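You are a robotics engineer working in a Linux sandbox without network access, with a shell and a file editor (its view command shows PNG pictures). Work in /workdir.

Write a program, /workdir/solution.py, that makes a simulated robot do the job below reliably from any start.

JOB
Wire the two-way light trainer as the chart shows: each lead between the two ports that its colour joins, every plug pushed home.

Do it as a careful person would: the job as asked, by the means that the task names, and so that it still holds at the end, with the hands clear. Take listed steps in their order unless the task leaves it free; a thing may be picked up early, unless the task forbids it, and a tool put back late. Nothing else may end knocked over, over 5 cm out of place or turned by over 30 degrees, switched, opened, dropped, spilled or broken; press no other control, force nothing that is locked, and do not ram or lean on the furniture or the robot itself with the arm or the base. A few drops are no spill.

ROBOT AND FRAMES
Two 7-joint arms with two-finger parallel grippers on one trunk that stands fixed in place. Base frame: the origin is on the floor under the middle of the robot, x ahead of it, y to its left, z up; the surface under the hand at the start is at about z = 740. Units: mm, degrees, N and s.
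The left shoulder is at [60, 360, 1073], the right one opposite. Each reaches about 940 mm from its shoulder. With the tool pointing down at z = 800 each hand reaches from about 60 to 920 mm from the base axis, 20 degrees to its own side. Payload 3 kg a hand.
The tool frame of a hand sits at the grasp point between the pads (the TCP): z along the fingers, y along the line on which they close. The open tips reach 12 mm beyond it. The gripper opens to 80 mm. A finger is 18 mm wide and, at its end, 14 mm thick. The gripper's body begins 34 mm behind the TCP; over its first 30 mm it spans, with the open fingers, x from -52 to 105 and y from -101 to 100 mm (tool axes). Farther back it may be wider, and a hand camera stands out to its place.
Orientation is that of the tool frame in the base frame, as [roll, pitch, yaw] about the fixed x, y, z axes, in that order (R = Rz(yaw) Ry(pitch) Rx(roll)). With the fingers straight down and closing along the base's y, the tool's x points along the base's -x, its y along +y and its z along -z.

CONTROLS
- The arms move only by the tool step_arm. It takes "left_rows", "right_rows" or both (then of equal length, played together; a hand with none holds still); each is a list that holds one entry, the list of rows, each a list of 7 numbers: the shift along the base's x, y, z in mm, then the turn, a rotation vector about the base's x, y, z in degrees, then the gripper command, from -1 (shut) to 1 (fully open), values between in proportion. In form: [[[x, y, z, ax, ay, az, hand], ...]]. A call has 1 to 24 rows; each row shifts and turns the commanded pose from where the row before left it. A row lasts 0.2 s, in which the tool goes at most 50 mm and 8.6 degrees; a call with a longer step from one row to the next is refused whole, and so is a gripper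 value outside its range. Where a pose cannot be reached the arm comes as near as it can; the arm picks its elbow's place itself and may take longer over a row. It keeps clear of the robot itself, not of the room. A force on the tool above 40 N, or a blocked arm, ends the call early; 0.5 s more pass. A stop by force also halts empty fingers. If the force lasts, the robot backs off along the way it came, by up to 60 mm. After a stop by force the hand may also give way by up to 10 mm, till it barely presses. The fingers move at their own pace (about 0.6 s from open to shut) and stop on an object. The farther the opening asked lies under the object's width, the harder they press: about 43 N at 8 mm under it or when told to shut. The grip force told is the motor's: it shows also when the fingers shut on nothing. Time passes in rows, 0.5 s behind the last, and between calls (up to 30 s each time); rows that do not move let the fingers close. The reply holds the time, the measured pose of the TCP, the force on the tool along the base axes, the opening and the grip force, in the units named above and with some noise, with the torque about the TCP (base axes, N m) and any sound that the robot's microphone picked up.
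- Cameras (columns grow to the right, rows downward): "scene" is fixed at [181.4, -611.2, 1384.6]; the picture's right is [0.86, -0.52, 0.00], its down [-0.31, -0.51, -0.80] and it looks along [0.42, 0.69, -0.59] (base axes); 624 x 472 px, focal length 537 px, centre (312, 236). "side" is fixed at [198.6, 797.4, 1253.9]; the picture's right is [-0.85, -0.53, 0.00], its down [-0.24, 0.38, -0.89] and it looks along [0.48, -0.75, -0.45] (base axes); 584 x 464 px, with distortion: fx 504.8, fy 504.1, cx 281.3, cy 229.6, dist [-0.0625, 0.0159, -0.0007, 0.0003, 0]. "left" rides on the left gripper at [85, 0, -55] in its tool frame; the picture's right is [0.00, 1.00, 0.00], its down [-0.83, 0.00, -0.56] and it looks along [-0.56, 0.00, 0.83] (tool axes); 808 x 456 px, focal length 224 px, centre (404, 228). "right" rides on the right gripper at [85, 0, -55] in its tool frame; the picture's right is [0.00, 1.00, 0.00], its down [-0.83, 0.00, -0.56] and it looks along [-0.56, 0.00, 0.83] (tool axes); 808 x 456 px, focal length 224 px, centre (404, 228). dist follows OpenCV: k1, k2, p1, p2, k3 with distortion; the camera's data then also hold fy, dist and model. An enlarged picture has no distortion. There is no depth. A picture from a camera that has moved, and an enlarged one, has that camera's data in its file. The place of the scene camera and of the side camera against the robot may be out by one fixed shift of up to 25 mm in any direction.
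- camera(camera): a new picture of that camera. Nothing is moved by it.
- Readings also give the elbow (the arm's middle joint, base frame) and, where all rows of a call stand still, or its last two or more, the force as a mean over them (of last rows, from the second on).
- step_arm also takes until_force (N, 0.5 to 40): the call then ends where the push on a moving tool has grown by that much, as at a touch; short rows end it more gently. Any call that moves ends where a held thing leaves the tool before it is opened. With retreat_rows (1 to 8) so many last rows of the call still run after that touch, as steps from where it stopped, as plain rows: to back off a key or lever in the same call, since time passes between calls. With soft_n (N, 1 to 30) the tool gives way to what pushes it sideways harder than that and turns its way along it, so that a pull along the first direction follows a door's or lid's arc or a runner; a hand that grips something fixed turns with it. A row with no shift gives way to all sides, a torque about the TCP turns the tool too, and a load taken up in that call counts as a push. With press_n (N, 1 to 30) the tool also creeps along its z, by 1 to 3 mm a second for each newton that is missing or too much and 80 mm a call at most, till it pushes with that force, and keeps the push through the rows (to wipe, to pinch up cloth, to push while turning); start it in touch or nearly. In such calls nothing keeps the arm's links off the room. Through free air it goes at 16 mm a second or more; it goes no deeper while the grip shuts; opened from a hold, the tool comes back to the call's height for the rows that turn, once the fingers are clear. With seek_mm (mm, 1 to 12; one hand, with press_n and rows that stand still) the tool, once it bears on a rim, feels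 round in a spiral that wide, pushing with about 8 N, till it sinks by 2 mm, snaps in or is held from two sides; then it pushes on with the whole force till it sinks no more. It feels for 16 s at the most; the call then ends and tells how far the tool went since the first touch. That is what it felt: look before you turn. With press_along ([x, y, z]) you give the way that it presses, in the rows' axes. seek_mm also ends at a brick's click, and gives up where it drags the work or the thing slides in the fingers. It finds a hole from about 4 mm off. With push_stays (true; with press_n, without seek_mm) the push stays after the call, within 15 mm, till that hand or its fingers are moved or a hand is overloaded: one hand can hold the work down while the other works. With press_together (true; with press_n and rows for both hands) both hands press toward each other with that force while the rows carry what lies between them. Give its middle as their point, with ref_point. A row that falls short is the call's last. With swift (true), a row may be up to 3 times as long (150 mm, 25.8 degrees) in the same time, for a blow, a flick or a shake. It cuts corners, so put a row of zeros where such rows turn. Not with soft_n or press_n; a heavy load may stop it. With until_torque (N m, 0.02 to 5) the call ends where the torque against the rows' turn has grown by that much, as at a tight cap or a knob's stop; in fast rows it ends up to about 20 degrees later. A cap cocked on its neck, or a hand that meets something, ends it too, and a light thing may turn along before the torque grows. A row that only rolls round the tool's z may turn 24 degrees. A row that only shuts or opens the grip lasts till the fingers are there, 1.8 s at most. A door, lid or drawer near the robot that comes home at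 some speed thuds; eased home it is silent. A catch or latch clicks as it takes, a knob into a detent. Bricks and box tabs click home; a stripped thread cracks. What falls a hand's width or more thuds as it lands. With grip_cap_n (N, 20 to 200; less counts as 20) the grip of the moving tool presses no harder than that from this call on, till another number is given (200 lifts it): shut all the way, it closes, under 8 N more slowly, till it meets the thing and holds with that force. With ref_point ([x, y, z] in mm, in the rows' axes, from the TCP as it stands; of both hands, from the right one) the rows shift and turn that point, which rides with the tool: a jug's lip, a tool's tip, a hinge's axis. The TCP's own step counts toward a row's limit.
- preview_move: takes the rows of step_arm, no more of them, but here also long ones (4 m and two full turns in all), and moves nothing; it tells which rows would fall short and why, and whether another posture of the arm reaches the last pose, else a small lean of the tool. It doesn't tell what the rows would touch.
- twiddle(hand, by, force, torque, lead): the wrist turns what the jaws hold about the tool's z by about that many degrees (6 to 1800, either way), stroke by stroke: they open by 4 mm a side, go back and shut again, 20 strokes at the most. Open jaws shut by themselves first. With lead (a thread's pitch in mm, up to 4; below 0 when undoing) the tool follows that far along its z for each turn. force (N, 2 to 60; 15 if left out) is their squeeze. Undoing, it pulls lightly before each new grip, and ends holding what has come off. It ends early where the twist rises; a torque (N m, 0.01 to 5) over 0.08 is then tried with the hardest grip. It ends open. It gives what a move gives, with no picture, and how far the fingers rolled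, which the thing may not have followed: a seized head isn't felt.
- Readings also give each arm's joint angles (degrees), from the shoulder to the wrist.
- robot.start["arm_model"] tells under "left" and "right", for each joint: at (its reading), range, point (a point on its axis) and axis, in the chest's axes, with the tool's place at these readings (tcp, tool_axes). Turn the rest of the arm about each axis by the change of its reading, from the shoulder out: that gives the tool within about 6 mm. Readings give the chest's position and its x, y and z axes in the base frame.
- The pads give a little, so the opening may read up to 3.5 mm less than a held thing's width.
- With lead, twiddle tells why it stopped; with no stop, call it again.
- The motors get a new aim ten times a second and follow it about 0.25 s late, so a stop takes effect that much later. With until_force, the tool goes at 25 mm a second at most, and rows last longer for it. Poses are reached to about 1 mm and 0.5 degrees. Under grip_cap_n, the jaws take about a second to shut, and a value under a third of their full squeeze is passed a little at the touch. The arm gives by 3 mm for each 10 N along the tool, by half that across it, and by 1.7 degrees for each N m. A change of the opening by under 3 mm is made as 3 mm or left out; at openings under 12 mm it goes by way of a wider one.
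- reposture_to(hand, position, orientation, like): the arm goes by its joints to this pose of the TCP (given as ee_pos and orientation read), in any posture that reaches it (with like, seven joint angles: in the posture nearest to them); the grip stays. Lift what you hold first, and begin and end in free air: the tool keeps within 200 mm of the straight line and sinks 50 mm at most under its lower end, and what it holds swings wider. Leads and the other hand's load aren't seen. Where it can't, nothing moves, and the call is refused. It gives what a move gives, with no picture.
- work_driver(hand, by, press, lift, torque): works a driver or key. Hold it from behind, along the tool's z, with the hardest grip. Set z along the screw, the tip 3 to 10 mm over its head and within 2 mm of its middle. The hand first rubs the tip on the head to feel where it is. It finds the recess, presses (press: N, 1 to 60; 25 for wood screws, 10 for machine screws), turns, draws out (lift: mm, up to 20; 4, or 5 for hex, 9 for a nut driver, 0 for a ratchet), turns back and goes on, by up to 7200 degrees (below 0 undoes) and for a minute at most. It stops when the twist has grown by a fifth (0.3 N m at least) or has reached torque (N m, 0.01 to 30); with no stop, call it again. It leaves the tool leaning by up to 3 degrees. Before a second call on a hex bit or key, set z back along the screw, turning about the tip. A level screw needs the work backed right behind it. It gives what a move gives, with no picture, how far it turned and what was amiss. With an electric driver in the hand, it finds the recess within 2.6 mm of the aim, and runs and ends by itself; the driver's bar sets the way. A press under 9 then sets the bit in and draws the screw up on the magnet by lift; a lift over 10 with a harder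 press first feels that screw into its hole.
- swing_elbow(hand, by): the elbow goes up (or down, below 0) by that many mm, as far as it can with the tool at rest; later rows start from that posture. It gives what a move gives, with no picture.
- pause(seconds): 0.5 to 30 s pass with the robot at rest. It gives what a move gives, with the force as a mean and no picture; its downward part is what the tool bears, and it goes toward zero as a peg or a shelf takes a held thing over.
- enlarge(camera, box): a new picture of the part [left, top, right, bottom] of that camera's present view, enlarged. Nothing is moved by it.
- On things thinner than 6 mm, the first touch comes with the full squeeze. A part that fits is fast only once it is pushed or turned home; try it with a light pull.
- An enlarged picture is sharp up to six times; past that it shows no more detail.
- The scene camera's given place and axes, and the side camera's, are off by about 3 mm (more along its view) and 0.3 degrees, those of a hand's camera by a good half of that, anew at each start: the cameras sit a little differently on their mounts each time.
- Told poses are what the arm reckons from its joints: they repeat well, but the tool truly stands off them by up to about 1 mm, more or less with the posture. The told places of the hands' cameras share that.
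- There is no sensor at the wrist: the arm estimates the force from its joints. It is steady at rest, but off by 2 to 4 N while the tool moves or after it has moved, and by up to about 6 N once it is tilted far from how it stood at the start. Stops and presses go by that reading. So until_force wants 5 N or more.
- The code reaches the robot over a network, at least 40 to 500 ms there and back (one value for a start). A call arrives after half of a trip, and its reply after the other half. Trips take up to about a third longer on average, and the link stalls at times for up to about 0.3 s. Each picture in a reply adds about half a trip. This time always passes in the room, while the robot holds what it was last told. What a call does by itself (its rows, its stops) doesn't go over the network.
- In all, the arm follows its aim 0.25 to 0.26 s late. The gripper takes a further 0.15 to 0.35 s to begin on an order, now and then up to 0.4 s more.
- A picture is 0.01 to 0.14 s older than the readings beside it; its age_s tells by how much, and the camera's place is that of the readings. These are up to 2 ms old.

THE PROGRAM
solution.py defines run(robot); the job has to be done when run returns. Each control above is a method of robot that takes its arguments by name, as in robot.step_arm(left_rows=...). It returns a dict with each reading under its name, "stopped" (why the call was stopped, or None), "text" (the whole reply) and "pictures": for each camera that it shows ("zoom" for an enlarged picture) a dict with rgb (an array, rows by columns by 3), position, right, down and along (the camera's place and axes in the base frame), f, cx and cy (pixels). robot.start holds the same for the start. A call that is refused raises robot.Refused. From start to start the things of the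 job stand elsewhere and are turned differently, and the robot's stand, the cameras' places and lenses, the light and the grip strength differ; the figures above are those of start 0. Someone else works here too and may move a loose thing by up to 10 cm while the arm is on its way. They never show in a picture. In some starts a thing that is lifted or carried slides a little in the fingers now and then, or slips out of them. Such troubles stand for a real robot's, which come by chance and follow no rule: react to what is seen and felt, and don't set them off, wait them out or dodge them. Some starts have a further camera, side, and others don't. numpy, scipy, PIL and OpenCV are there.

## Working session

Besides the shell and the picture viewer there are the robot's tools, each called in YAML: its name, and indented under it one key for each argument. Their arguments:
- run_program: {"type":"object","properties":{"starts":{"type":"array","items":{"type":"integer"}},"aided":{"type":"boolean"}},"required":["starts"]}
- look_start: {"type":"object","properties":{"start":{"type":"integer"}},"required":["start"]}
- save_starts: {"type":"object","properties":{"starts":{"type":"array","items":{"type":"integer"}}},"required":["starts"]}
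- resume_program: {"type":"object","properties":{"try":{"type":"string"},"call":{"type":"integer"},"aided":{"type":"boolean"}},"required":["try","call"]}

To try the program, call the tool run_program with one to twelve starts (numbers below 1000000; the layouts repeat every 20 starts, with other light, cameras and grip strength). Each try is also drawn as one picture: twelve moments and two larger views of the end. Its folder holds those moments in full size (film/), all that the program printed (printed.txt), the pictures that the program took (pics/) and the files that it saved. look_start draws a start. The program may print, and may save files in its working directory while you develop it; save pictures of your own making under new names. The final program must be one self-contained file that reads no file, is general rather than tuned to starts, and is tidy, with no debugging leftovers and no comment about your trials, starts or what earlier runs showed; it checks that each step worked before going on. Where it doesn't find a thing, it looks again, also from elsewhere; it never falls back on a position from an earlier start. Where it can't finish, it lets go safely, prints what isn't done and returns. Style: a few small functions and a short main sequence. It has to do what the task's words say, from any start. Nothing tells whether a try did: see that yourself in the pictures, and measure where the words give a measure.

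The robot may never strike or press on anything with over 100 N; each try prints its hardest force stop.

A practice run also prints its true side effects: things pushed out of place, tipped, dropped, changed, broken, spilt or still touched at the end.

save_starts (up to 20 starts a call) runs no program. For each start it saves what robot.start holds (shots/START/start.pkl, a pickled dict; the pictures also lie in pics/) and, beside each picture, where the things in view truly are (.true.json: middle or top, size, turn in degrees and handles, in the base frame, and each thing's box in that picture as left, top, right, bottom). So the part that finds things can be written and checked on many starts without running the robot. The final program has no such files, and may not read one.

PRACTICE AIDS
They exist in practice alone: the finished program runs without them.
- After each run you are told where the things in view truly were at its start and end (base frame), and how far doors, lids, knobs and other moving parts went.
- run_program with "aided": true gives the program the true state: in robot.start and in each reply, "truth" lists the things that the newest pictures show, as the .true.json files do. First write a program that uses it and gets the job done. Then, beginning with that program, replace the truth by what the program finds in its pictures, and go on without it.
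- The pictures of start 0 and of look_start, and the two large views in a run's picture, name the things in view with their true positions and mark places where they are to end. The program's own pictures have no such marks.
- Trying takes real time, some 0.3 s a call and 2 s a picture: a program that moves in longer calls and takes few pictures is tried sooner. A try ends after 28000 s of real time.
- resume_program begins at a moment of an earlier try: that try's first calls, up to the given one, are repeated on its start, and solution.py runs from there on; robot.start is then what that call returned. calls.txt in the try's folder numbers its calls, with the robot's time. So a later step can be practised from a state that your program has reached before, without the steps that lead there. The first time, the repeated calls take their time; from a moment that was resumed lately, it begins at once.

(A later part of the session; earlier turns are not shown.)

```bash
cd /workdir && cat src/d_plan.py src/h_job.py
```

```text
# ---------------------------------------------------------------- planning a lead's walk

LEANS = np.array([4.0, 11.0, 18.0, 24.0, -4.0, -11.0])
LEAN_COSTS = np.array([0.0, 0.3, 1.0, 3.0, 0.3, 0.9])
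NOSE = np.array([115.0, 0.0, -62.0])  # the camera's outer end, over which an arch can hook
HULL = np.array([(-52, y, -34) for y in (-50, 50)] + [(x, y, -34) for x in (-35, 35) for y in (-101, 101)]
                + [(108, y, z) for y in (-28, 28) for z in (-34, -75)], float)
RUN_UPS = np.array([40.0, 60.0, 80.0])  # from how far behind the hand comes to a plug, pushing its arch ahead
RUN_UP_RISKS = np.array([5.0, 2.0, 0.8])
MAX_SPAN = 202.0  # the farthest that a lead's plugs may stand apart
NO_WAY = 200.0    # the cost of a lead that cannot be brought to its ports
HANG = np.array([30.0, 0.0, -250.0])  # the usual place of a plug's tip that hangs from a hand by its lead
HANG_LEAN = -18.0                     # with this lean the camera sees it
BLANK = tint(np.ones(3), np.ones(3))
SUPPLY = {port for port, name in enumerate(PORT_NAMES) if name.startswith('SUPPLY')}

Move = namedtuple('Move', 'hand source target anchor pick_yaw place_yaw lean swing twist run_up route')


class Lead:
    """The two ports that a lead is to join, and the holes that its plugs are in."""

    def __init__(self, ports, holes, colour):
        self.ports, self.holes, self.colour = frozenset(ports), frozenset(holes), colour
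        self.name = ' - '.join(PORT_NAMES[port] for port in ports)
        self.twist = 0.0
        self.lost = None  # about where its last plug left a hole or the fingers

    def shows(self, hand, view, foot):
        """Whether the hand's view has the lead's colour where a plug would stand."""
        colour = tint(plug_colour(view, foot), hand.white)
        return np.linalg.norm(colour - self.colour) < min(0.85, np.linalg.norm(colour - BLANK))


class Bench:
    """What is known of the work.  Its holes are the trainer's ports, then those of the racks."""

    def __init__(self, hands, trainer, face, racks, chart, leads):
        self.hands, self.trainer, self.face = hands, trainer, face
        self.racks, self.chart, self.leads = racks, chart, leads
        self.failures = []  # hand, hole and yaw of each stance that did not work

    @property
    def holes(self):
        return np.concatenate([placed(PORTS, self.trainer)] + [placed(RACK_HOLES, rack) for rack in self.racks])

    @property
    def unwired(self):
        return [lead for lead in self.leads if lead.holes != lead.ports]

    def track(self, view):
        """Takes the trainer's pose from the view, even if it has been moved; False if it is not seen."""
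        score, pose = follow_trainer(view, self.face, self.trainer, 15)
        if score < 0.25:
            far_score, far_pose = follow_trainer(view, self.face, self.trainer, 120)
            if far_score > max(1.3 * score, 0.18):
                score, pose = far_score, far_pose
        if score > 0.14:
            self.trainer = pose
        return score > 0.14


def strain(value, easy, limit):
    """A cost that is 0 up to `easy`, 1 at `limit`, and steep beyond it."""
    part = np.maximum((value - easy) / (limit - easy), 0)
    return part ** 2 + 100 * np.maximum(part - 1, 0)


def ramp(value, none, full):
    return np.clip((value - none) / (full - none), 0, 1)


def arch(ends):
    """Points along a lead that stands between two holes."""
    part = np.linspace(0.08, 0.92, 9)[:, None]
    rise = 0.88 * np.sqrt(max(112 ** 2 - ((ends[1] - ends[0]) ** 2).sum() / 4, 0))
    return ends[0] + part * (ends[1] - ends[0]) + (47 + 2 * rise * np.sqrt(part * (1 - part))) * UP


def high_route(start, goal, anchor, swing, count, closest=62.0):
    """Places of a plug's foot on its way round the other plug, as high as the lead allows."""
    first, last = (np.linalg.norm((end - anchor)[:2]) for end in (start, goal))
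    middle = np.interp(abs(swing), [40, 110], [min(first, last), closest])
    time = np.linspace(0, 1, count)
    turned = np.interp(time, [0.1, 0.9], [0, 1])
    radius = np.interp(time, [0, 0.35, 0.65, 1], [first, middle, middle, last])
    points = anchor + radius[:, None] * heading(bearing(start - anchor) + swing * turned)
    slack = np.sqrt(np.maximum(170 ** 2 - radius ** 2, 0))
    least = np.interp(time, [0, 0.2, 1], [start[2], goal[2], goal[2]]) + PIN + 14
    points[:, 2] = np.maximum(anchor[2] + np.minimum(slack, 95), least)
    return points, turned


def sweeping_route(start, goal, anchor, swing, count):
    """The same, but it ends low and from the side, so that the plug pushes away an arch that leans over its port."""
    aside = goal - 80 * np.sign(swing) * heading(bearing(goal - anchor) + 90)
    swing += wrap(bearing(aside - anchor) - bearing(goal - anchor))
    points, turned = high_route(start, aside, anchor, swing, count, 110.0)
    return np.r_[points, np.linspace(aside, goal, 7) + (PIN + 19) * UP], np.r_[turned, np.ones(7)]


class Planner:
    """Weighs the ways to move one lead among the others, which stand where they are or as `layout` has them."""

    def __init__(self, bench, lead, layout=None):
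        self.bench, self.hands, self.holes = bench, bench.hands, bench.holes
        layout = dict(zip(bench.leads, layout or [other.holes for other in bench.leads]))
        others = [sorted(holes) for other, holes in layout.items() if other is not lead]
        self.taken = set().union(*others)
        self.free = set(range(len(PORTS))) - self.taken
        self.plugs = self.holes[sorted(self.taken)]
        self.arches = np.array([arch(self.holes[pair]) for pair in others if len(pair) == 2])
        self.chart_axes = Rot.from_euler('ZYX', bench.chart[3:], degrees=True).as_matrix()
        self.stances, self.lanes = {}, {}

    def gaps_to_arches(self, points):
        """How far each point of each arch lies from the points: sideways, and above them."""
        offset = self.arches - points[..., None, None, :]
        return np.hypot(offset[..., 0], offset[..., 1]), offset[..., 2]

    def neighbours(self, hole, yaws):
        """For a hand at that hole, how far behind it the other plugs stand, and how far aside."""
        offsets = (self.plugs - self.holes[hole]).T
        return -heading(yaws) @ offsets, np.abs(heading(yaws + 90) @ offsets)

    def pose_cost(self, hand, points, yaws, leans):
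        """What the arm's reach, the nearness of the chart and the other hand, and arches at the camera cost."""
        axes = tool_axes(yaws, leans)
        hull = points[..., None, :] + HULL @ axes
        hand_gap = np.linalg.norm(hull[..., :2] - hand.perch[:2] * [1, -1], axis=-1).min(axis=-1)
        hull = (hull - self.bench.chart[:3]) @ self.chart_axes
        chart_gap = np.maximum(-hull[..., 0], np.abs(hull[..., 1]) - CHART_HALF_WIDTH).min(axis=-1)
        gap, above = self.gaps_to_arches(points + NOSE @ axes)
        hooking = (ramp(gap, 65, 25) * ramp(above, -10, 20)).max(axis=-1).sum(axis=-1)
        return (strain(hand.stretch(points, axes[..., 2, :]), 672, MAX_STRETCH) + strain(chart_gap, 25, 5)
                + strain(hand_gap, 190, 150) + 4 * hooking)

    def stance(self, hand, hole):
        """The hand's possible yaws at a hole, and their costs for each lean."""
        if (hand, hole) not in self.stances:
            foot = self.holes[hole]
            yaws = hand.yaw_for(foot, WRIST_ANGLES)
            back, grasp = -heading(yaws), foot + GRIP_HEIGHT * UP
            cost = np.max([self.pose_cost(hand, grasp + part * RUN_UPS[0] * (back + 0.75 * UP), yaws, LEANS[:, None])
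                           for part in (0, 0.5, 1)], axis=0)
            behind, aside = self.neighbours(hole, yaws)
            finger_gap = np.hypot(np.maximum(np.abs(behind) - 10, 0), np.maximum(aside - 26, 0)) - 6
            under = (behind > -58) & (behind < 114) & (aside < np.where(behind > 41, 34, 107))
            head_room = 18 + foot[2] - self.plugs[:, 2] + behind * np.tan(np.radians(LEANS))[:, None, None]
            cost += (1.5 * strain(finger_gap, 12, 2) + strain(np.where(under, head_room, 99), 10, -2)).sum(axis=-1)
            sight_gap = self.gaps_to_arches(grasp + np.array([25, 45, 65])[:, None, None] * back)[0].min(axis=(0, -1))
            cost += 3 * ramp(self.gaps_to_arches(foot)[0].min(axis=-1), 30, 15).sum()
            cost += 1.5 * ramp(sight_gap, 35, 5).sum(axis=-1) + 0.3 * strain(np.abs(WRIST_ANGLES + 45), 125, 151)
            for failed_hand, failed_hole, yaw in self.bench.failures:
                cost += 4 * ramp(np.abs(yaws - yaw), 50, 0) * ((failed_hand, failed_hole) == (hand, hole))
            self.stances[hand, hole] = yaws, cost
        return self.stances[hand, hole]

    def stance_towards(self, hand, hole, anchor):
        """The same where the lead runs to `anchor`, and the lead's direction as each yaw counts it."""
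        yaws, cost = self.stance(hand, hole)
        askew = wrap(bearing(self.holes[anchor] - self.holes[hole]) - yaws)
        return yaws, cost + 2.5 * strain(np.abs(askew), 15, 98), yaws + askew

    def run_ups(self, hand, hole, anchor):
        """For each lean and yaw, the cost and length of the best run-up.  A tall arch wants a long one."""
        yaws, line = self.stance(hand, hole)[0], (self.holes[anchor] - self.holes[hole])[:2]
        if (hand, hole) not in self.lanes:
            starts = self.holes[hole] + (GRIP_HEIGHT + 30) * UP - RUN_UPS[:, None, None] * heading(yaws)
            crossing = ramp(self.gaps_to_arches(starts)[0].min(axis=-1), 35, 5).sum(axis=-1)
            costs = self.pose_cost(hand, starts[:, None], yaws, LEANS[:, None]) + crossing[:, None]
            behind, aside = self.neighbours(hole, yaws)
            in_lane = ramp(np.abs(aside - 20), 15, 11) * ramp(np.abs(behind - 28), 30, 20)
            self.lanes[hand, hole] = np.maximum.accumulate(costs) - costs[0] + 10 * in_lane.sum(axis=-1)
        unruly = 1 if anchor < len(PORTS) else ramp(np.abs(wrap(bearing(line) - yaws)), 20, 50)
        costs = self.lanes[hand, hole] + RUN_UPS[:, None, None] / 400
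        costs = costs + RUN_UP_RISKS[:, None, None] * unruly * ramp(np.linalg.norm(line), 185, 135)
        return costs.min(axis=0), RUN_UPS[costs.argmin(axis=0)]

    def best_stance(self, hand, hole, anchor):
        """The cost, yaw, lean and run-up of the hand's best way to a plug."""
        yaws, cost, _ = self.stance_towards(hand, hole, anchor)
        lane_cost, run_ups = self.run_ups(hand, hole, anchor)
        cost = cost + lane_cost + LEAN_COSTS[:, None]
        lean, yaw = np.unravel_index(cost.argmin(), cost.shape)
        return cost[lean, yaw], yaws[yaw], LEANS[lean], run_ups[lean, yaw]

    def hanging_stance(self, hand, hole, hang=HANG, slant=0.0):
        """The hand's possible yaws for lowering a plug that hangs from it into a rack's inner hole, and their costs.

        At yaw 0 the plug's tip is `hang` from the hand, and its top leans towards `slant`.
        """
        yaws = hand.yaw_for(self.holes[hole], WRIST_ANGLES[2:-2])
        start = self.holes[hole] - Rot.from_euler('z', yaws[:, None], degrees=True).apply(hang)
        poses = np.array([start + 20 * UP, start - 70 * heading(yaws + slant) - 28 * UP])
        askew = wrap(yaws + slant - bearing(self.holes[hole] - self.holes[hole ^ 1]))
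        return yaws, self.pose_cost(hand, poses, yaws, HANG_LEAN).sum(axis=0) + np.abs(askew) / 40

    def route_cost(self, points):
        """What it costs to carry a plug along these points past the other leads."""
        tips = points - PIN * UP
        gap, above = self.gaps_to_arches(tips)
        crossing = ramp(gap.min(axis=-1), 35, 5) * (0.7 + 3 * ramp(above[..., 0], 10, 30))
        offset = self.plugs - tips[:, None]
        grazing = ramp(offset[..., 2], -62, -50) * strain(np.hypot(offset[..., 0], offset[..., 1]), 28, 14)
        return crossing.max(axis=0).sum() + grazing.max()

    def move(self, hand, source, target, anchor, twist):
        """The cheapest way for this hand to take a plug from one hole to another: cost, move."""
        pick_yaws, pick_cost, pick_arch = self.stance_towards(hand, source, anchor)
        place_yaws, place_cost, place_arch = self.stance_towards(hand, target, anchor)
        swings, turns = np.round(place_arch - pick_arch[:, None], 3), place_yaws - pick_yaws[:, None]
        twists = (twist + 2 * swings - turns) * (anchor < len(PORTS))  # a plug spins freely in a rack
        lane_cost, run_ups = self.run_ups(hand, source, anchor)
        ends = ((pick_cost + lane_cost)[:, :, None] + place_cost[:, None, :] + LEAN_COSTS[:, None, None]
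                + 4 * strain(np.abs(twists), 60, 330) + np.abs(swings) / 400)
        best, route = (np.inf, None), high_route
        if (self.gaps_to_arches(self.holes[[anchor, target]])[0].min(axis=-1).T < (15, 50)).all(axis=-1).any():
            route = sweeping_route  # the leads cross; the camera should trail behind the plug
            ends += 4 * ramp(np.sign(swings) * (place_arch - place_yaws), 20, -20)
        for swing in np.unique(swings[ends.min(axis=0) < 40]):
            costs = np.where(swings == swing, ends, np.inf)
            lean, pick, place = np.unravel_index(np.argsort(costs, axis=None)[:10], costs.shape)
            points, turned = route(*self.holes[[source, target, anchor]], swing, 25)
            yaws = pick_yaws[pick, None] + turns[pick, place, None] * turned[2:-2:2]
            way = self.pose_cost(hand, points[2:-2:2] + GRIP_HEIGHT * UP, yaws, LEANS[lean, None]).max(axis=1)
            costs = costs[lean, pick, place] + way + self.route_cost(points)
            k = costs.argmin()
            if costs[k] < best[0]:
                best = costs[k], Move(hand, source, target, anchor, pick_yaws[pick[k]], place_yaws[place[k]],
                                      LEANS[lean[k]], swing, twists[pick[k], place[k]], run_ups[lean[k], pick[k]],
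                                      route)
        return best

    def walk(self, start, goal, twist):
        """The cheapest way to bring the lead from two holes to two ports, through free ports if need be: cost, moves."""
        done, ticket = set(), itertools.count()
        queue = [(0.0, next(ticket), 0.0, start, twist, [])]
        while queue and goal <= self.free:
            _, _, spent, state, twist, moves = heapq.heappop(queue)
            if state == goal:
                return spent, moves
            if state in done:
                continue
            done.add(state)
            for (source, anchor), target in itertools.product(itertools.permutations(state), self.free - state):
                span = np.linalg.norm((self.holes[target] - self.holes[anchor])[:2])
                after = frozenset((anchor, target))
                if not 60 < span < MAX_SPAN or after <= SUPPLY or after in done:
                    continue
                cost, move = min((self.move(hand, source, target, anchor, twist) for hand in self.hands),
                                 key=lambda option: option[0])
                if cost < 40:
                    cost += spent + 4 + 5 * strain(span, 155, MAX_SPAN)
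                    heapq.heappush(queue, (cost + 4 * len(goal - after), next(ticket), cost, after,
                                           move.twist, moves + [move]))
        return NO_WAY, []


def bridged(lead, other):
    """The ports of a lead that lie under the other one's arch."""
    line = arch(at_height(PORTS[sorted(other.ports)], 0))[:, :2]
    return [port for port in lead.ports if np.linalg.norm(line - PORTS[port], axis=1).min() < 15]


def reorderings(order):
    for task, place in itertools.product(order, range(len(order))):
        rest = [other for other in order if other is not task]
        yield rest[:place] + [task] + rest[place:]


def interleavings(order):
    """Where two leads bridge each other's ports: orders in which one waits, half done, till the other is in."""
    yield order
    for (first, second), spare in itertools.product(itertools.permutations(order, 2), range(len(PORTS))):
        ports = bridged(first[0], second[0]) if bridged(second[0], first[0]) else []
        for port in ports:
            if 60 < np.linalg.norm(PORTS[spare] - PORTS[port]) < 175 and not {port, spare} <= SUPPLY:
                rest = [task for task in order if task not in (first, second)]
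                place = min(order.index(first), order.index(second))
                yield rest[:place] + [(first[0], frozenset((port, spare))), second, first] + rest[place:]


def best_order(bench):
    """The tasks, each a lead and two ports for it, in the order in which the leads are least in each other's way."""
    @functools.lru_cache(None)
    def walk(lead, goal, layout, twist):
        return Planner(bench, lead, layout).walk(layout[bench.leads.index(lead)], goal, twist)

    def total(order):
        layout, twists, spent = {lead: lead.holes for lead in bench.leads}, {}, 0
        for lead, goal in order:
            cost, moves = walk(lead, goal, tuple(layout.values()), twists.get(lead, 0.0))
            layout[lead], twists[lead], spent = goal, moves[-1].twist if moves else 0.0, spent + cost
        return spent

    order = sorted(((lead, lead.ports) for lead in bench.leads), key=lambda task: -total([task]))
    while True:
        better = min(reorderings(order), key=total)
        if total(better) > total(order) - 0.3:
            dlog('order', total(order), total(min(interleavings(order), key=total)))
            return min(interleavings(order), key=total)
        order = better


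# ---------------------------------------------------------------- the job

def wire(bench, lead, goal):
    """Walks a lead to those ports.  Where a step fails, it looks again and plans anew."""
    for _ in range(7):
        try:
            if len(lead.holes) < 2:
                fetch(bench, lead, goal)
            for move in Planner(bench, lead).walk(lead.holes, goal, lead.twist)[1]:
                move_plug(bench, lead, move)
            return
        except Trouble as trouble:
            print('%s: %s' % (lead.name, trouble))
            dlog('note', 'trouble', trouble)
            look_again(bench)
            lead.holes = frozenset(hole for hole in lead.holes if stands_in(bench, lead, hole))


def inspect(bench, owners):
    """Looks at the ports from several sides: those that never show their lead's plug home, and those seen empty."""
    doubtful, empty = set(owners), set()
    for hand in bench.hands:
        for yaw, lean in ((0, -24), (-35, -24), (35, -24), (-65, -24), (18, -12), (65, -24), (-18, -12)):
            half = [port for port in doubtful - empty if (PORTS[port, 1] >= 0) == (hand.side > 0)]
            if not half:
                break
            call_up(bench, hand)
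            dtag('audit')
            view = hand.look_from(bench.holes[half].mean(axis=0), hand.side * yaw, lean, 300, 170)
            bench.track(view)
            for port in half:
                foot = bench.holes[port]
                gap, seen = seat_gap(view, foot), owners[port].shows(hand, view, foot)
                if seen and gap is not None and gap < MAX_GAP:
                    doubtful.remove(port)
                elif not seen and measure_port(view, foot, 31) is not None:
                    empty.add(port)
            dlog('looked', hand.name, yaw, sorted(doubtful & set(half)), sorted(empty))
    dlog('audit', sorted(doubtful), sorted(empty))
    return doubtful - empty, empty


def press_again(bench, lead, port):
    """Presses on the top of a plug that stands in its port, with the fingers shut."""
    anchor, = lead.holes - {port}
    planner = Planner(bench, lead)
    hand = min(bench.hands, key=lambda hand: planner.best_stance(hand, port, anchor)[0])
    _, yaw, lean, _ = planner.best_stance(hand, port, anchor)
    dlog('MOVE', lead.name, hand.name, np.array([port, port, anchor]), np.array([yaw, yaw, lean]).round())
    call_up(bench, hand)
    hand.opening = 0.0
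    top, back = bench.holes[port] + PLUG_HEIGHT * UP - attitude(yaw, lean).apply(FINGERTIP), -heading(yaw)
    dtag('thumb')
    if hand.travel(top + 60 * back + 90 * UP, yaw, lean):
        hand.glide([top + 45 * back + 50 * UP, top + 16 * back + 24 * UP, top + 14 * UP], 12)
        dtag('open'); hand.look(); dlog('note', 'over', hand.pos - top, hand.force)
        if np.linalg.norm((hand.pos - top)[:2]) < 4:
            hand.follow([(top - 16 * UP, hand.rot)], stride=2.5, until_force=24)
            dlog('note', 'thumb', hand.pos - top, hand.force); hand.look()
    bench.failures.append((hand, port, yaw))
    withdraw(bench, lead, hand)


def finish(bench):
    """Checks every plug and mends what is amiss; gives the ports whose plugs are not seen home in the end."""
    for rounds_left in (3, 2, 1, 0):
        owners = {port: lead for lead in bench.leads if lead not in bench.unwired for port in lead.ports}
        loose, empty = inspect(bench, owners)
        for port in empty:
            owners[port].holes, owners[port].lost = owners[port].holes - {port}, bench.holes[port]
        if not (loose or bench.unwired) or not rounds_left:
            return loose
        for port in loose:
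            if owners[port] not in bench.unwired:
                press_again(bench, owners[port], port)
        for lead in bench.unwired:
            wire(bench, lead, lead.ports)


def run(robot):
    try:
        bench = survey(robot, [Hand(robot, 'left'), Hand(robot, 'right')])
    except (Trouble, robot.Refused) as trouble:
        print('Not done: no lead is wired, as %s' % trouble)
        return
    try:
        for lead, goal in best_order(bench):
            wire(bench, lead, goal)
        undone = ['the plug in %s is not seen home' % PORT_NAMES[port] for port in finish(bench)]
        for hand in bench.hands:
            park(hand)
    except (Trouble, Snagged, robot.Refused) as trouble:
        undone = [str(trouble)]
    undone += [lead.name + ' is not wired' for lead in bench.unwired]
    print('Not done: ' + '; '.join(undone) if undone else 'Done: every lead is in its ports, every plug seen home.')
```

```bash
cd /workdir && cat src/f_act.py
```

```text
# ---------------------------------------------------------------- moving a plug

MAX_GAP = 0.7  # a plug whose foot stands higher over its port is not home
DITHER = 1.6 * np.array([(0, 0, 0), (0, 0, 0), (1, 0, 0), (-1, 0, 0), (0, 1, 0), (0, -1, 0)])
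WAYS_OUT = (  # from a plug, through points that lie so far back, aside (away from its lead) and up
    [(0, 0, 33), (40, 0, 33)],
    [(18, 0, 2), (18, 60, 8), (40, 60, 15)],
    [(0, 0, 33)],
    [(18, 0, 2), (18, -45, 2), (40, -80, 15)],
    [(0, 0, 33), (-45, 0, 33)],
    [(0, 0, 33), (80, 0, 33)],
    [(0, 0, 33), (0, 50, 33)],
    [(0, 0, 33), (0, -50, 33)])


class HeldPlug:
    """A plug between a hand's fingers.  Its foot, its point and its swing are kept in the hand's frame."""

    def __init__(self, hand, foot, lean):
        self.hand, self.lean, self.unseen = hand, lean, 0
        self.take(foot)

    def take(self, foot):
        """Shuts the fingers on the plug whose foot is there."""
        hand = self.hand
        hand.grip(0)
        dlog('grip', hand.width, hand.force)
        self.foot, self.swing, self.by_neck = hand.rot.inv().apply(foot - hand.pos), -hand.lean, False
        if not 8.5 < hand.width < 14:
            raise Trouble('the fingers did not shut on the plug')

    @property
    def point(self):
        return self.foot - PIN * swung(self.swing)[0]

    @property
    def tip(self):
        return self.hand.pos + self.hand.rot.apply(self.point)

    @property
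    def slide(self):
        """How far it has slid out of the fingers."""
        return -self.foot @ swung(self.swing)[0] - GRIP_HEIGHT

    @property
    def box(self):
        return self.hand.box_round(self.hand.pos + self.hand.rot.apply([0, 0, 35 + max(self.slide - 6, 0)]), 84)

    def slid_off(self):
        """True once, when the fingers have slid off the barrel and hold the plug by its neck."""
        if self.hand.width < 1:
            raise Trouble('the plug slipped out of the fingers')
        if self.hand.width > 8 or self.by_neck:
            return False
        self.foot, self.by_neck = -(GRIP_HEIGHT + 18) * swung(self.swing)[0], True
        dlog('note', 'slid', self.hand.width)
        return True

    def bring(self, place, **options):
        """Brings the tip to `place`, with the plug as nearly upright as the hand has room and reach for."""
        hand = self.hand
        self.slid_off()
        for lean in np.linspace(np.clip(-self.swing, min(self.lean, -8) - 4, 33), self.lean, 6):
            rot = attitude(hand.yaw, lean)
            if hand.stretch(place - rot.apply(self.point), rot.apply(UP)) < MAX_STRETCH + 4:
                break
        hand.go(place - rot.apply(self.point), rot, **options)

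    def pictures(self, *places):
        box, views = self.box, []
        for place in places:
            self.bring(place, stride=15)
            views.append(self.hand.look(box))
        return views

    def measure(self, views):
        """Takes its pose from the views; False if they do not show it clearly."""
        fit = HeldPlugFit([self.hand.own(view) for view in views], self.foot, self.swing)
        clear = fit.quality > 0.52 or (fit.quality > 0.4 and np.linalg.norm(fit.tip - self.point) < 2.5)
        dlog('fit', clear, fit.swing + self.lean, fit.tip - self.point, fit.quality, self.slide, fit.tip)
        self.unseen = 0 if clear else self.unseen + 1
        if clear:
            self.foot, self.swing = fit.foot, fit.swing
        elif self.unseen > 5:
            raise Trouble('the plug is not seen between the fingers')
        return clear

    def rests_on(self, z):
        """Corrects its distance from the camera, knowing that the tip rests on the level z."""
        sight = self.point - self.hand.eye.origin
        self.foot = self.foot + sight * (z - self.tip[2]) / self.hand.rot.apply(sight)[2]


def grasp(bench, lead, hand, hole, yaw, lean, run_up):
    """Grips the lead's plug that stands in that hole.  The hand comes from behind and bends the arch away."""
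    def path(*offsets):
        return [foot + (GRIP_HEIGHT + rise) * UP - behind * heading(yaw) for behind, rise in offsets]

    call_up(bench, hand)
    foot, hand.opening = bench.holes[hole], 26.0
    start, ready = path((run_up, 32), (40, 32))
    dtag('pre')
    hand.travel(at_height(start, TRAVEL_Z), yaw, lean)
    hand.straighten()
    if not hand.travel(start, yaw, lean) or (run_up > 40 and not hand.glide([ready], 16)):
        raise Trouble('the hand did not get to the plug')
    if hole < len(PORTS):
        found = bench.track(hand.look())
        foot = bench.holes[hole]
    else:
        view = hand.look(hand.box_round(foot + 15 * UP, 70))
        seen, quality = find_standing_plug(view, foot)
        dlog('stand', seen - foot, quality, lead.shows(hand, view, seen))
        found, foot = quality > 0.35 and lead.shows(hand, view, seen), (seen + foot) / 2
    if not found and not any(failed == hole for _, failed, _ in bench.failures):
        raise Trouble('the plug was not seen where it was')
    dtag('grasp')
    way = path((30, 30), (16, 22), (6, 11), (0, 0))
    hand.glide(way, 20)
    dtag('open'); hand.look()
    if np.linalg.norm(hand.pos - way[-1]) > 4:
        raise Trouble('the fingers did not get down to the plug')
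    return HeldPlug(hand, foot, lean)


def pull(plug):
    """Draws a plug out of its hole and makes sure that it has come along."""
    hand, start = plug.hand, plug.hand.pos
    dtag('pull')
    out = hand.go(start + (PIN + 14) * UP, stride=5) or hand.pos[2] > start[2] + 11
    if out and plug.slid_off():
        dtag('slid')
        out = plug.measure(plug.pictures(plug.tip + 16 * UP, plug.tip + 28 * UP))
        if not out:
            hand.glide([start + 20 * UP], 8)
    if not out:
        raise Trouble('the plug did not come out')


def carrying_poses(bench, move, start):
    """The hand's poses on the way round the lead's other plug, for a plug whose foot starts there."""
    count = int(max(abs(move.place_yaw - move.pick_yaw) / 6.4, abs(move.swing) / 10, 12)) + 2
    points, turned = move.route(start, *bench.holes[[move.target, move.anchor]], move.swing, count)
    yaws = move.pick_yaw + turned * (move.place_yaw - move.pick_yaw)
    return [move.hand.within_reach(point + GRIP_HEIGHT * UP, attitude(yaw, move.lean))
            for point, yaw in zip(points, yaws)]


def carry(plug, poses):
    """Carries the plug through the poses, but not on where its lead pulls tight; gives how many it passed."""
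    hand, passed = plug.hand, 0
    dtag('carry')
    for _ in range(3):
        plug.slid_off()
        lift = max(plug.slide - 4, 0) * UP
        if hand.follow([(pos + lift, rot) for pos, rot in poses[passed:]], stride=12, until_force=9):
            dlog('carried', hand.width, hand.force, np.array(hand.joints))
            return len(poses)
        passed = np.argmin([np.linalg.norm(pos + lift - hand.pos) + 100 * (rot * hand.rot.inv()).magnitude()
                            for pos, rot in poses])
        dlog('note', 'tight', passed, len(poses), hand.pos - poses[0][0], hand.force)
        if np.linalg.norm(hand.force) > 9:
            break
    return passed


def shake_off(hand, start, anchor):
    """Tips the hand forward and draws it back, so that a lead which has caught on its front slides off."""
    low, rot = start + (GRIP_HEIGHT + PIN + 14) * UP, hand.rot
    away, span = unit(at_height(start - anchor, 0)), np.linalg.norm(start - anchor)
    dtag('shake')
    hand.go(low, stride=10)
    if hand.follow([hand.within_reach(low + 10 * away, attitude(hand.yaw, 30))], stride=10, until_force=9):
        hand.creep([low + np.clip(180 - span, 10, 55) * away + 20 * UP], 7)
    hand.go(low, rot, stride=10)


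def find_port(bench, hand, hole, view):
    """Where the view shows the port; if it does not, where the print on the trainer's face puts it."""
    if hole >= len(PORTS):
        return measure_hole(view, bench.holes[hole])
    pixel = measure_port(view, bench.holes[hole])
    if pixel is None:
        dtag('wide')
        if bench.track(hand.look()):
            pixel = measure_port(view, bench.holes[hole])
    port = bench.holes[hole]
    dlog('port', pixel is not None, 0 if pixel is None else view.on_level(pixel, port[2]) - port)
    return port if pixel is None else view.on_level(pixel, port[2])


def aim(bench, plug, hole, anchor):
    """Measures the held plug and its port in pictures from several heights; gives the port's place."""
    over = bench.holes[hole] + 19 * UP
    up = UP + 0.45 * unit(at_height(bench.holes[anchor] - over, 0))  # keeps the lead slack
    plug.slid_off()
    dtag('first')
    views = plug.pictures(over + 15 * up, over)
    clear = plug.measure(views)
    port = find_port(bench, plug.hand, hole, views[-1])
    dtag('higher')
    if not clear and not plug.measure(plug.pictures(over + 44 * up, over + 30 * up)):
        plug.measure(plug.pictures(over + 8 * up, port + 8 * UP))
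    plug.bring(port + 8 * UP, stride=15)
    return port


def enter(plug, port, depth):
    """Lowers the tip into the port; gives how deep it got."""
    dtag('enter')
    for _ in range(3):
        plug.bring(port + 3 * UP)
        if np.linalg.norm((plug.tip - port)[:2]) < 0.5:
            break
    if np.linalg.norm((plug.tip - port)[:2]) > 3:
        raise Trouble('the hand did not get to the port')
    plug.bring(port - depth * UP, stride=2.5, until_force=12)
    dlog('enter', port[2] - plug.tip[2], (plug.tip - port)[:2], plug.hand.force)
    return port[2] - plug.tip[2]


def set_upright(plug, port):
    """Swings a plug that has turned between the pads back again, with its tip pressed into the port's mouth."""
    hand = plug.hand
    enter(plug, port, 2.0)
    tip, lean, tilt = plug.tip, hand.lean, plug.swing + hand.lean
    axis = swung(plug.swing)[0]
    arm = (PIVOT - plug.point) @ axis
    pivot = plug.point + arm * axis
    poses = []
    for part in np.linspace(0.2, 1, 5):
        rot, rest = attitude(hand.yaw, lean + part * (plug.lean - lean)), np.radians((1 - part) * tilt)
        poses.append((tip + arm * (np.cos(rest) * UP + np.sin(rest) * heading(hand.yaw)) - rot.apply(pivot), rot))
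    dtag('upright')
    hand.press(poses, 7)
    dlog('note', 'upright', tilt, lean, hand.force)
    hand.go(hand.pos + 22 * UP, stride=6)
    plug.foot, plug.swing = pivot - (arm - PIN) * swung(-plug.lean)[0], -plug.lean


def regrip(plug, port):
    """Stands an entered plug that has slid in the fingers in its port, and grips it lower down."""
    hand = plug.hand
    plug.bring(port - 11 * UP, stride=2.5, until_force=6)
    foot = at_height(port, plug.tip[2] + PIN)
    dtag('regrip'); dlog('note', 'regrip', plug.slide, foot[2] - port[2])
    hand.grip(20.0)
    hand.follow([(foot + GRIP_HEIGHT * UP, attitude(hand.yaw, plug.lean))], stride=5)
    plug.take(foot)


def push_home(plug, port):
    """Pushes an entered plug down till it sits on its port; where it binds, the hand sways while it presses."""
    hand = plug.hand
    hand.heard = ''
    start, sway = hand.pos, heading(hand.yaw)
    inward = unit(at_height(hand.shoulder - start, 0))  # the arm gives outward as it pushes
    way = PIN + 10 + plug.tip[2] - port[2]
    dtag('push')
    hand.follow([(start + 0.5 * way * -UP + 1.5 * inward, hand.rot), (start - way * UP + 1.8 * inward, hand.rot)],
                stride=2.5, until_force=26)
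    for step, shift in enumerate((2, -4, 5.5, -7, 8, -9, None)):
        dtag('seat')
        depth, gap = port[2] - plug.tip[2], seat_gap(hand.look(plug.box), port)
        dlog('push', depth, 'none' if gap is None else gap, bool(hand.reply['stopped']), hand.force, 'snap' in hand.heard)
        if ('snap' in hand.heard and depth > PIN - 1.5) if gap is None else gap < MAX_GAP:
            return True
        if shift is None or depth < 7 or (gap is None and depth > PIN + 2):
            return False
        dtag('wiggle')
        hand.heard = ''
        hand.press([(hand.pos + shift * part * np.copysign(1, sway @ inward) * sway, hand.rot)
                    for part in (0.25, 0.5, 0.75, 1, 1)], 21 + step)


def insert(bench, plug, hole, anchor):
    """Puts the held plug into a hole; False if several tries fail."""
    hand, pushes = plug.hand, 0
    for attempt, dither in enumerate(DITHER):
        port = aim(bench, plug, hole, anchor)
        for _ in range(3):
            if abs(plug.swing + hand.lean) > 4 or (attempt and abs(plug.swing + plug.lean) > 10):
                set_upright(plug, port)
                port = aim(bench, plug, hole, anchor)
        depth = enter(plug, port + hand.rot.apply(dither), 7.0)
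        if depth > 3 and (plug.by_neck or plug.slide > 7):
            regrip(plug, port)
        if depth > 3 and (push_home(plug, port) if hole < len(PORTS) else hand.glide([hand.pos - 9 * UP], 12)):
            return True
        dtag('miss'); hand.look(plug.box)
        if depth < -1.2:
            plug.rests_on(port[2])
        hand.go(hand.pos + (port[2] + 14 - plug.tip[2]) * UP, stride=6)
        pushes += depth > 3
        if pushes > 1:
            break
    return False


def other_yaw(bench, lead, move):
    """The best yaw at the move's port that is not far from the hand's present one."""
    yaws, cost, _ = Planner(bench, lead).stance_towards(move.hand, move.target, move.anchor)
    return yaws[(cost[LEANS == move.lean] + strain(np.abs(yaws - move.hand.yaw), 30, 60)).argmin()]


def withdraw(bench, lead, hand, ways=WAYS_OUT):
    """Rises clear of the leads.  Where one has caught on the hand, it tries another way out."""
    def rise(z, force):
        return hand.pos[2] > z or hand.creep([at_height(hand.pos, z)], max(force + min(hand.force[2] + 3, 0), 5))

    dtag('release')
    low, left = hand.pos, heading(hand.yaw + 90)
    aside = left * np.copysign(1, sum((low - bench.holes[hole]) @ left for hole in lead.holes))
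    frame = np.array([-heading(hand.yaw), aside, UP])
    hand.go(low + 4 * UP)
    for force, steps in itertools.product((6.5, 9, 14), ways):
        way = low + np.array(steps) @ frame
        free = hand.creep([*way, way[-1] + 6 * UP], force + 2) or hand.force[2] > 4 - force
        if free and rise(TRAVEL_Z - 45, force):
            return
        dlog('note', 'caught', frame @ (hand.pos - low), hand.force); dtag('caught'); hand.look()
        hand.go(at_height(hand.pos, min(way[-1][2], hand.pos[2] - 6)), stride=10)
        hand.creep([at_height(point, min(point[2], hand.pos[2])) for point in way[-2::-1]], force + 2)
    raise Snagged('a lead hangs on the %s hand' % hand.name)


def deliver(bench, lead, plug, move):
    """Takes the held plug to its port, or else back to where it came from."""
    hand, poses = plug.hand, carrying_poses(bench, move, bench.holes[move.source])
    lead.holes, plug.lean = frozenset([move.anchor]), move.lean
    passed = carry(plug, poses)
    if passed < len(poses):
        hand.follow(poses[1:passed][::-1], stride=12)
        shake_off(hand, *bench.holes[[move.source, move.anchor]])
        passed = carry(plug, poses)
    home = passed == len(poses) and insert(bench, plug, move.target, move.anchor)
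    if passed == len(poses) and not home:
        bench.failures.append((hand, move.target, hand.yaw))
        yaw = other_yaw(bench, lead, move)
        dlog('note', 'reyaw', hand.yaw, yaw)
        hand.follow([(hand.pos + 25 * UP, hand.rot), (hand.pos + 25 * UP, attitude(yaw, move.lean))])
        home = insert(bench, plug, move.target, move.anchor)
    if home:
        lead.holes, lead.twist = lead.holes | {move.target}, move.twist
        return
    dlog('note', 'back', passed)
    hand.follow(poses[1:passed][::-1], stride=12)
    lead.holes |= {move.source}
    if not insert(bench, plug, move.source, move.anchor):
        plug.bring(bench.holes[move.source] - 5 * UP, stride=2.5, until_force=6)
    raise Trouble('the plug had to go back')


@contextlib.contextmanager
def working(bench, lead, hand, hole, yaw, ways_out=WAYS_OUT):
    """Whatever happens to a lead's plug in there, the hand lets go and gets clear.  A failed stance is noted."""
    try:
        yield
    except Trouble:
        bench.failures.append((hand, hole, yaw))
        raise
    finally:
        lead.lost = hand.pos
        hand.grip(24.0 if hand.width > 1 else 50.0)
        withdraw(bench, lead, hand, ways_out)
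        dtag('after'); hand.look()


def move_plug(bench, lead, move):
    """Takes one of a lead's plugs from its hole to a port."""
    dlog('MOVE', lead.name, move.hand.name, np.array(move[1:4]), np.array(move[4:-1]).round(), move.route.__name__[0])
    ways_out = WAYS_OUT[1:] if move.route is sweeping_route else WAYS_OUT  # the crossed arch leans on the hand's front
    with working(bench, lead, move.hand, move.source, move.pick_yaw, ways_out):
        plug = grasp(bench, lead, move.hand, move.source, move.pick_yaw, move.lean, move.run_up)
        pull(plug)
        deliver(bench, lead, plug, move)
```

```bash
cd /workdir && cat src/g_fetch.py; cat dev/rec.py
```

```text
# ---------------------------------------------------------------- getting a fallen plug back
# The lead is lifted by one plug.  The other one then hangs below it and is lowered into a rack.

HANG_Z = 1160.0  # a hand at this height lifts a whole lead clear of the others
RIGHTING = ((0, 5), (5, 10), (5, 18), (20, 22), (5, 28))  # farther back and down, once a hanging plug is upright
SIDES = ((0, -15), (-60, -15), (60, -15), (-120, 0))  # wrist angles and leans for looking at a place from all round


def nearest_hand(bench, place):
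    return min(bench.hands, key=lambda hand: np.linalg.norm(place - hand.shoulder))


def seen_standing(lead, hand, view, foot):
    seen, quality = find_standing_plug(view, foot)
    dlog('note', 'stands', seen - foot, quality, lead.shows(hand, view, seen), lead.shows(hand, view, seen - 16 * UP))
    return quality > 0.45 and np.linalg.norm(seen - foot) < 4 and all(lead.shows(hand, view, seen - k * UP) for k in (0, 16))


def stands_in(bench, lead, hole):
    """Whether one of the lead's plugs is seen standing in that hole."""
    foot = bench.holes[hole]
    hand = nearest_hand(bench, foot)
    call_up(bench, hand)
    dtag('stands')
    views = (hand.look_from(foot + MIDDLE * UP, hand.yaw_for(foot, wrist), lean - 8, 250, 110) for wrist, lean in SIDES)
    return any(seen_standing(lead, hand, view, foot) for view in views)


class HangingPlug:
    """The plug that hangs from a hand by its lead.  Its middle and its tip are counted from the hand's place."""

    def __init__(self, bench, lead, hand):
        self.hand = hand
        self.tints = lead.colour, [other.colour for other in bench.leads if other is not lead]

    @property
    def tip(self):
        return self.middle - (MIDDLE + PIN) * self.axis

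    def oddness(self, middle, axis):
        """How unlikely a pose is: it hangs near the plumb line, and its top leans away from that."""
        out = (middle - self.hand.pos) * [1, 1, 0]
        far = np.linalg.norm(out, axis=-1, keepdims=True)
        usual = unit(UP + 0.3 * out / np.maximum(far, 15))
        return 0.06 * np.log1p(np.square((axis - usual) / 0.09).sum(axis=-1)) + 0.4 * ramp(far[..., 0], 60, 140)

    def search(self, near, height):
        self.view = self.hand.look(self.hand.box_round(self.hand.pos + near, height))
        return PlugSearch([self.view], self.hand.white, *self.tints, self.oddness)

    def find(self):
        """Lets it come to rest and looks for it; False if it is not seen."""
        hand = self.hand
        hand.rest(3)
        for height in (190, 300):
            search = self.search(25 * heading(hand.yaw) - 205 * UP, height)
            grid = np.mgrid[-100:100:2, -100:100:2, 0:1].transpose(1, 2, 3, 0) + hand.pos - 215 * UP
            sights = [unit(point - self.view.origin) for point in (grid, hand.pos + hand.rot.apply([0, 0, 18]))]
            grid[sights[0] @ sights[1] > 0.984] = np.nan
            score, middle, self.axis = search.find(grid)
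            self.middle = middle - hand.pos
            dlog('note', 'hangs', score, self.tip, np.degrees(np.arccos(self.axis[2])), wrap(bearing(self.axis) - hand.yaw))
            if score > 0.45:
                return True
        return False

    def measure(self):
        """Lets it come to rest and takes its pose from a close look."""
        self.hand.rest(3)
        search = self.search(self.middle - 10 * self.axis, 100)
        _, middle, axis = search.refine(self.hand.pos + self.middle, self.axis, False)
        _, middle, self.axis = search.refine(middle, axis, True)
        self.middle = middle - 2 * unit(middle - self.view.origin) - self.hand.pos  # blur makes it look slimmer

    def stand_in(self, hole, dither):
        """Sets its tip in the hole's mouth, draws it upright by its lead, and lets it sink in."""
        hand = self.hand
        hand.go(hole + 14 * UP + 6 * unit(self.axis * [1, 1, 0]) - self.tip, stride=5)
        self.measure()
        ahead, tilt = unit(self.axis * [1, 1, 0]), np.degrees(np.arccos(self.axis[2]))
        touch = measure_hole(self.view, hole) - self.tip + (0.5 + dither[0]) * ahead + dither[1] * UP
        dlog('note', 'aimed', self.tip, tilt)
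        hand.go(touch + 6 * UP, stride=2)
        hand.rest(2)
        dtag('right')
        hand.go(touch - 4 * UP, stride=2)
        back = -(2.7 * tilt + 10) * ahead
        hand.follow([(touch + back - more * ahead - down * UP, hand.rot) for more, down in RIGHTING], stride=3)


def thread(bench, lead, hand, hole):
    """Lifts the held lead clear, and lowers its other plug into a rack's inner hole; False if that keeps failing."""
    planner, plug, foot = Planner(bench, lead), HangingPlug(bench, lead, hand), bench.holes[hole]
    row = (foot + bench.holes[hole ^ 1]) / 2
    yaws, cost = planner.hanging_stance(hand, hole)
    dtag('dangle')
    hand.glide([at_height(hand.pos, HANG_Z)], 12)
    hand.travel(at_height(row, HANG_Z), yaws[cost.argmin()], HANG_LEAN)
    hang, slant = HANG, 0.0
    if plug.find():
        hang, slant = Rot.from_euler('z', -hand.yaw, degrees=True).apply(plug.tip), bearing(plug.axis) - hand.yaw
    yaws, cost = planner.hanging_stance(hand, hole, hang, slant)
    for dither in ((0, 0), (0, 0), (-1.5, -3), (1.5, 2), (0, 0)):
        dtag('hang')
        yaw = yaws[cost.argmin()]
        hand.go(hand.pos + max(foot[2] + 60 - hang[2] - hand.pos[2], 0) * UP, stride=8)
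        hand.travel(row + 60 * UP - Rot.from_euler('z', yaw, degrees=True).apply(hang), yaw, HANG_LEAN)
        if plug.find():
            dtag('aim')
            plug.stand_in(foot, dither)
            if seen_standing(lead, hand, hand.look(hand.box_round(foot + MIDDLE * UP, 110)), foot):
                return True
        cost = cost + 1.5 * ramp(np.abs(yaws - yaw), 50, 0)
    return False


def ways_back(bench, lead, goal):
    """For each free row of the racks: the cost of wiring the lead from there, and its first move."""
    planner = Planner(bench, lead)
    for hole in range(len(PORTS), len(bench.holes), 2):
        if not {hole, hole + 1} & planner.taken:
            cost, moves = planner.walk(frozenset((hole, hole + 1)), goal, 0.0)
            if moves:
                yield cost + planner.hanging_stance(moves[0].hand, moves[0].anchor)[1].min(), moves[0]


def fetch(bench, lead, goal):
    """Takes a lead by its standing plug, stands its fallen plug in a rack, and puts the held one in a port."""
    if not lead.holes:
        raise Trouble('both plugs are loose')
    (source,), planner = lead.holes, Planner(bench, lead)
    towards = min(set(range(len(bench.holes))) - {source}, key=lambda hole: np.linalg.norm(bench.holes[hole] - lead.lost))
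    ways = list(ways_back(bench, lead, goal))
    if not ways:
        raise Trouble('there is no way back to the ports')
    _, move = min(ways, key=lambda way: way[0] + planner.best_stance(way[1].hand, source, towards)[0])
    hand, anchor = move.hand, bench.holes[move.anchor]
    _, yaw, lean, run_up = planner.best_stance(hand, source, towards)
    dlog('MOVE', lead.name, hand.name, np.array([source, move.target, move.anchor]), np.array([yaw, *move[5:-1]]).round())
    with working(bench, lead, hand, source, yaw):
        plug = grasp(bench, lead, hand, source, yaw, lean, run_up)
        pull(plug)
        lead.holes = frozenset()
        threaded = thread(bench, lead, hand, move.anchor)
        swing = wrap(bearing(bench.holes[move.source] - anchor) - bearing(hand.pos - anchor))
        down = move._replace(target=move.source, pick_yaw=hand.yaw, place_yaw=move.pick_yaw, swing=swing,
                             route=high_route)
        carry(plug, carrying_poses(bench, down, hand.pos - 70 * UP))
        deliver(bench, lead, plug, move)
        if not threaded:
            raise Trouble('the fallen plug did not go into the rack')


# ---- development recorder
import pickle as _pickle, time as _time
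class _Rec:
    def __init__(self, robot):
        self._r = robot; self.Refused = robot.Refused; self.start = robot.start; self.calls = []; self.tag = ''
        self.calls.append(('start', {}, self._slim(robot.start), ''))
    def _slim(self, r):
        r = dict(r); r['pictures'] = {c: {k: v for k, v in p.items() if k != 'rgb'} for c, p in r.get('pictures', {}).items()}
        return r
    def __getattr__(self, name):
        f = getattr(self._r, name)
        def call(**k):
            r = f(**k); self.calls.append((name, k, self._slim(r), self.tag))
            if name == 'step_arm':
                odd = [l for l in r['text'].splitlines() if l.split(':')[0] not in r and 'snap' not in l]
                if odd or (r['stopped'] and 'until_force' not in k): dlog('!!', self.tag, r['stopped'], odd)
            return r
        return call
_LOG = []
_REC = [None]
def dlog(*a):
    s = ' '.join(np.array2string(x, precision=2, suppress_small=True, max_line_width=999) if isinstance(x, np.ndarray) else (f'{x:.2f}' if isinstance(x, (float, np.floating)) else str(x)) for x in a)
    r = _REC[0]
    clock = next((c[2]['clock'] for c in reversed(r.calls) if 'clock' in c[2]), 0) if r else 0
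    _LOG.append(f'[{len(r.calls) - 1 if r else 0} {clock}] ' + s)
def dtag(t):
    if _REC[0]: _REC[0].tag = t
_run = run
def run(robot):
    r = _REC[0] = _Rec(robot); _LOG.clear()
    try:
        _run(r)
    except Exception:
        import traceback; dlog(traceback.format_exc()); print(traceback.format_exc().splitlines()[-1])
    finally:
        _pickle.dump(r.calls, open('calls.pkl', 'wb')); open('log.txt', 'w').write('\n'.join(_LOG) + '\n')
```

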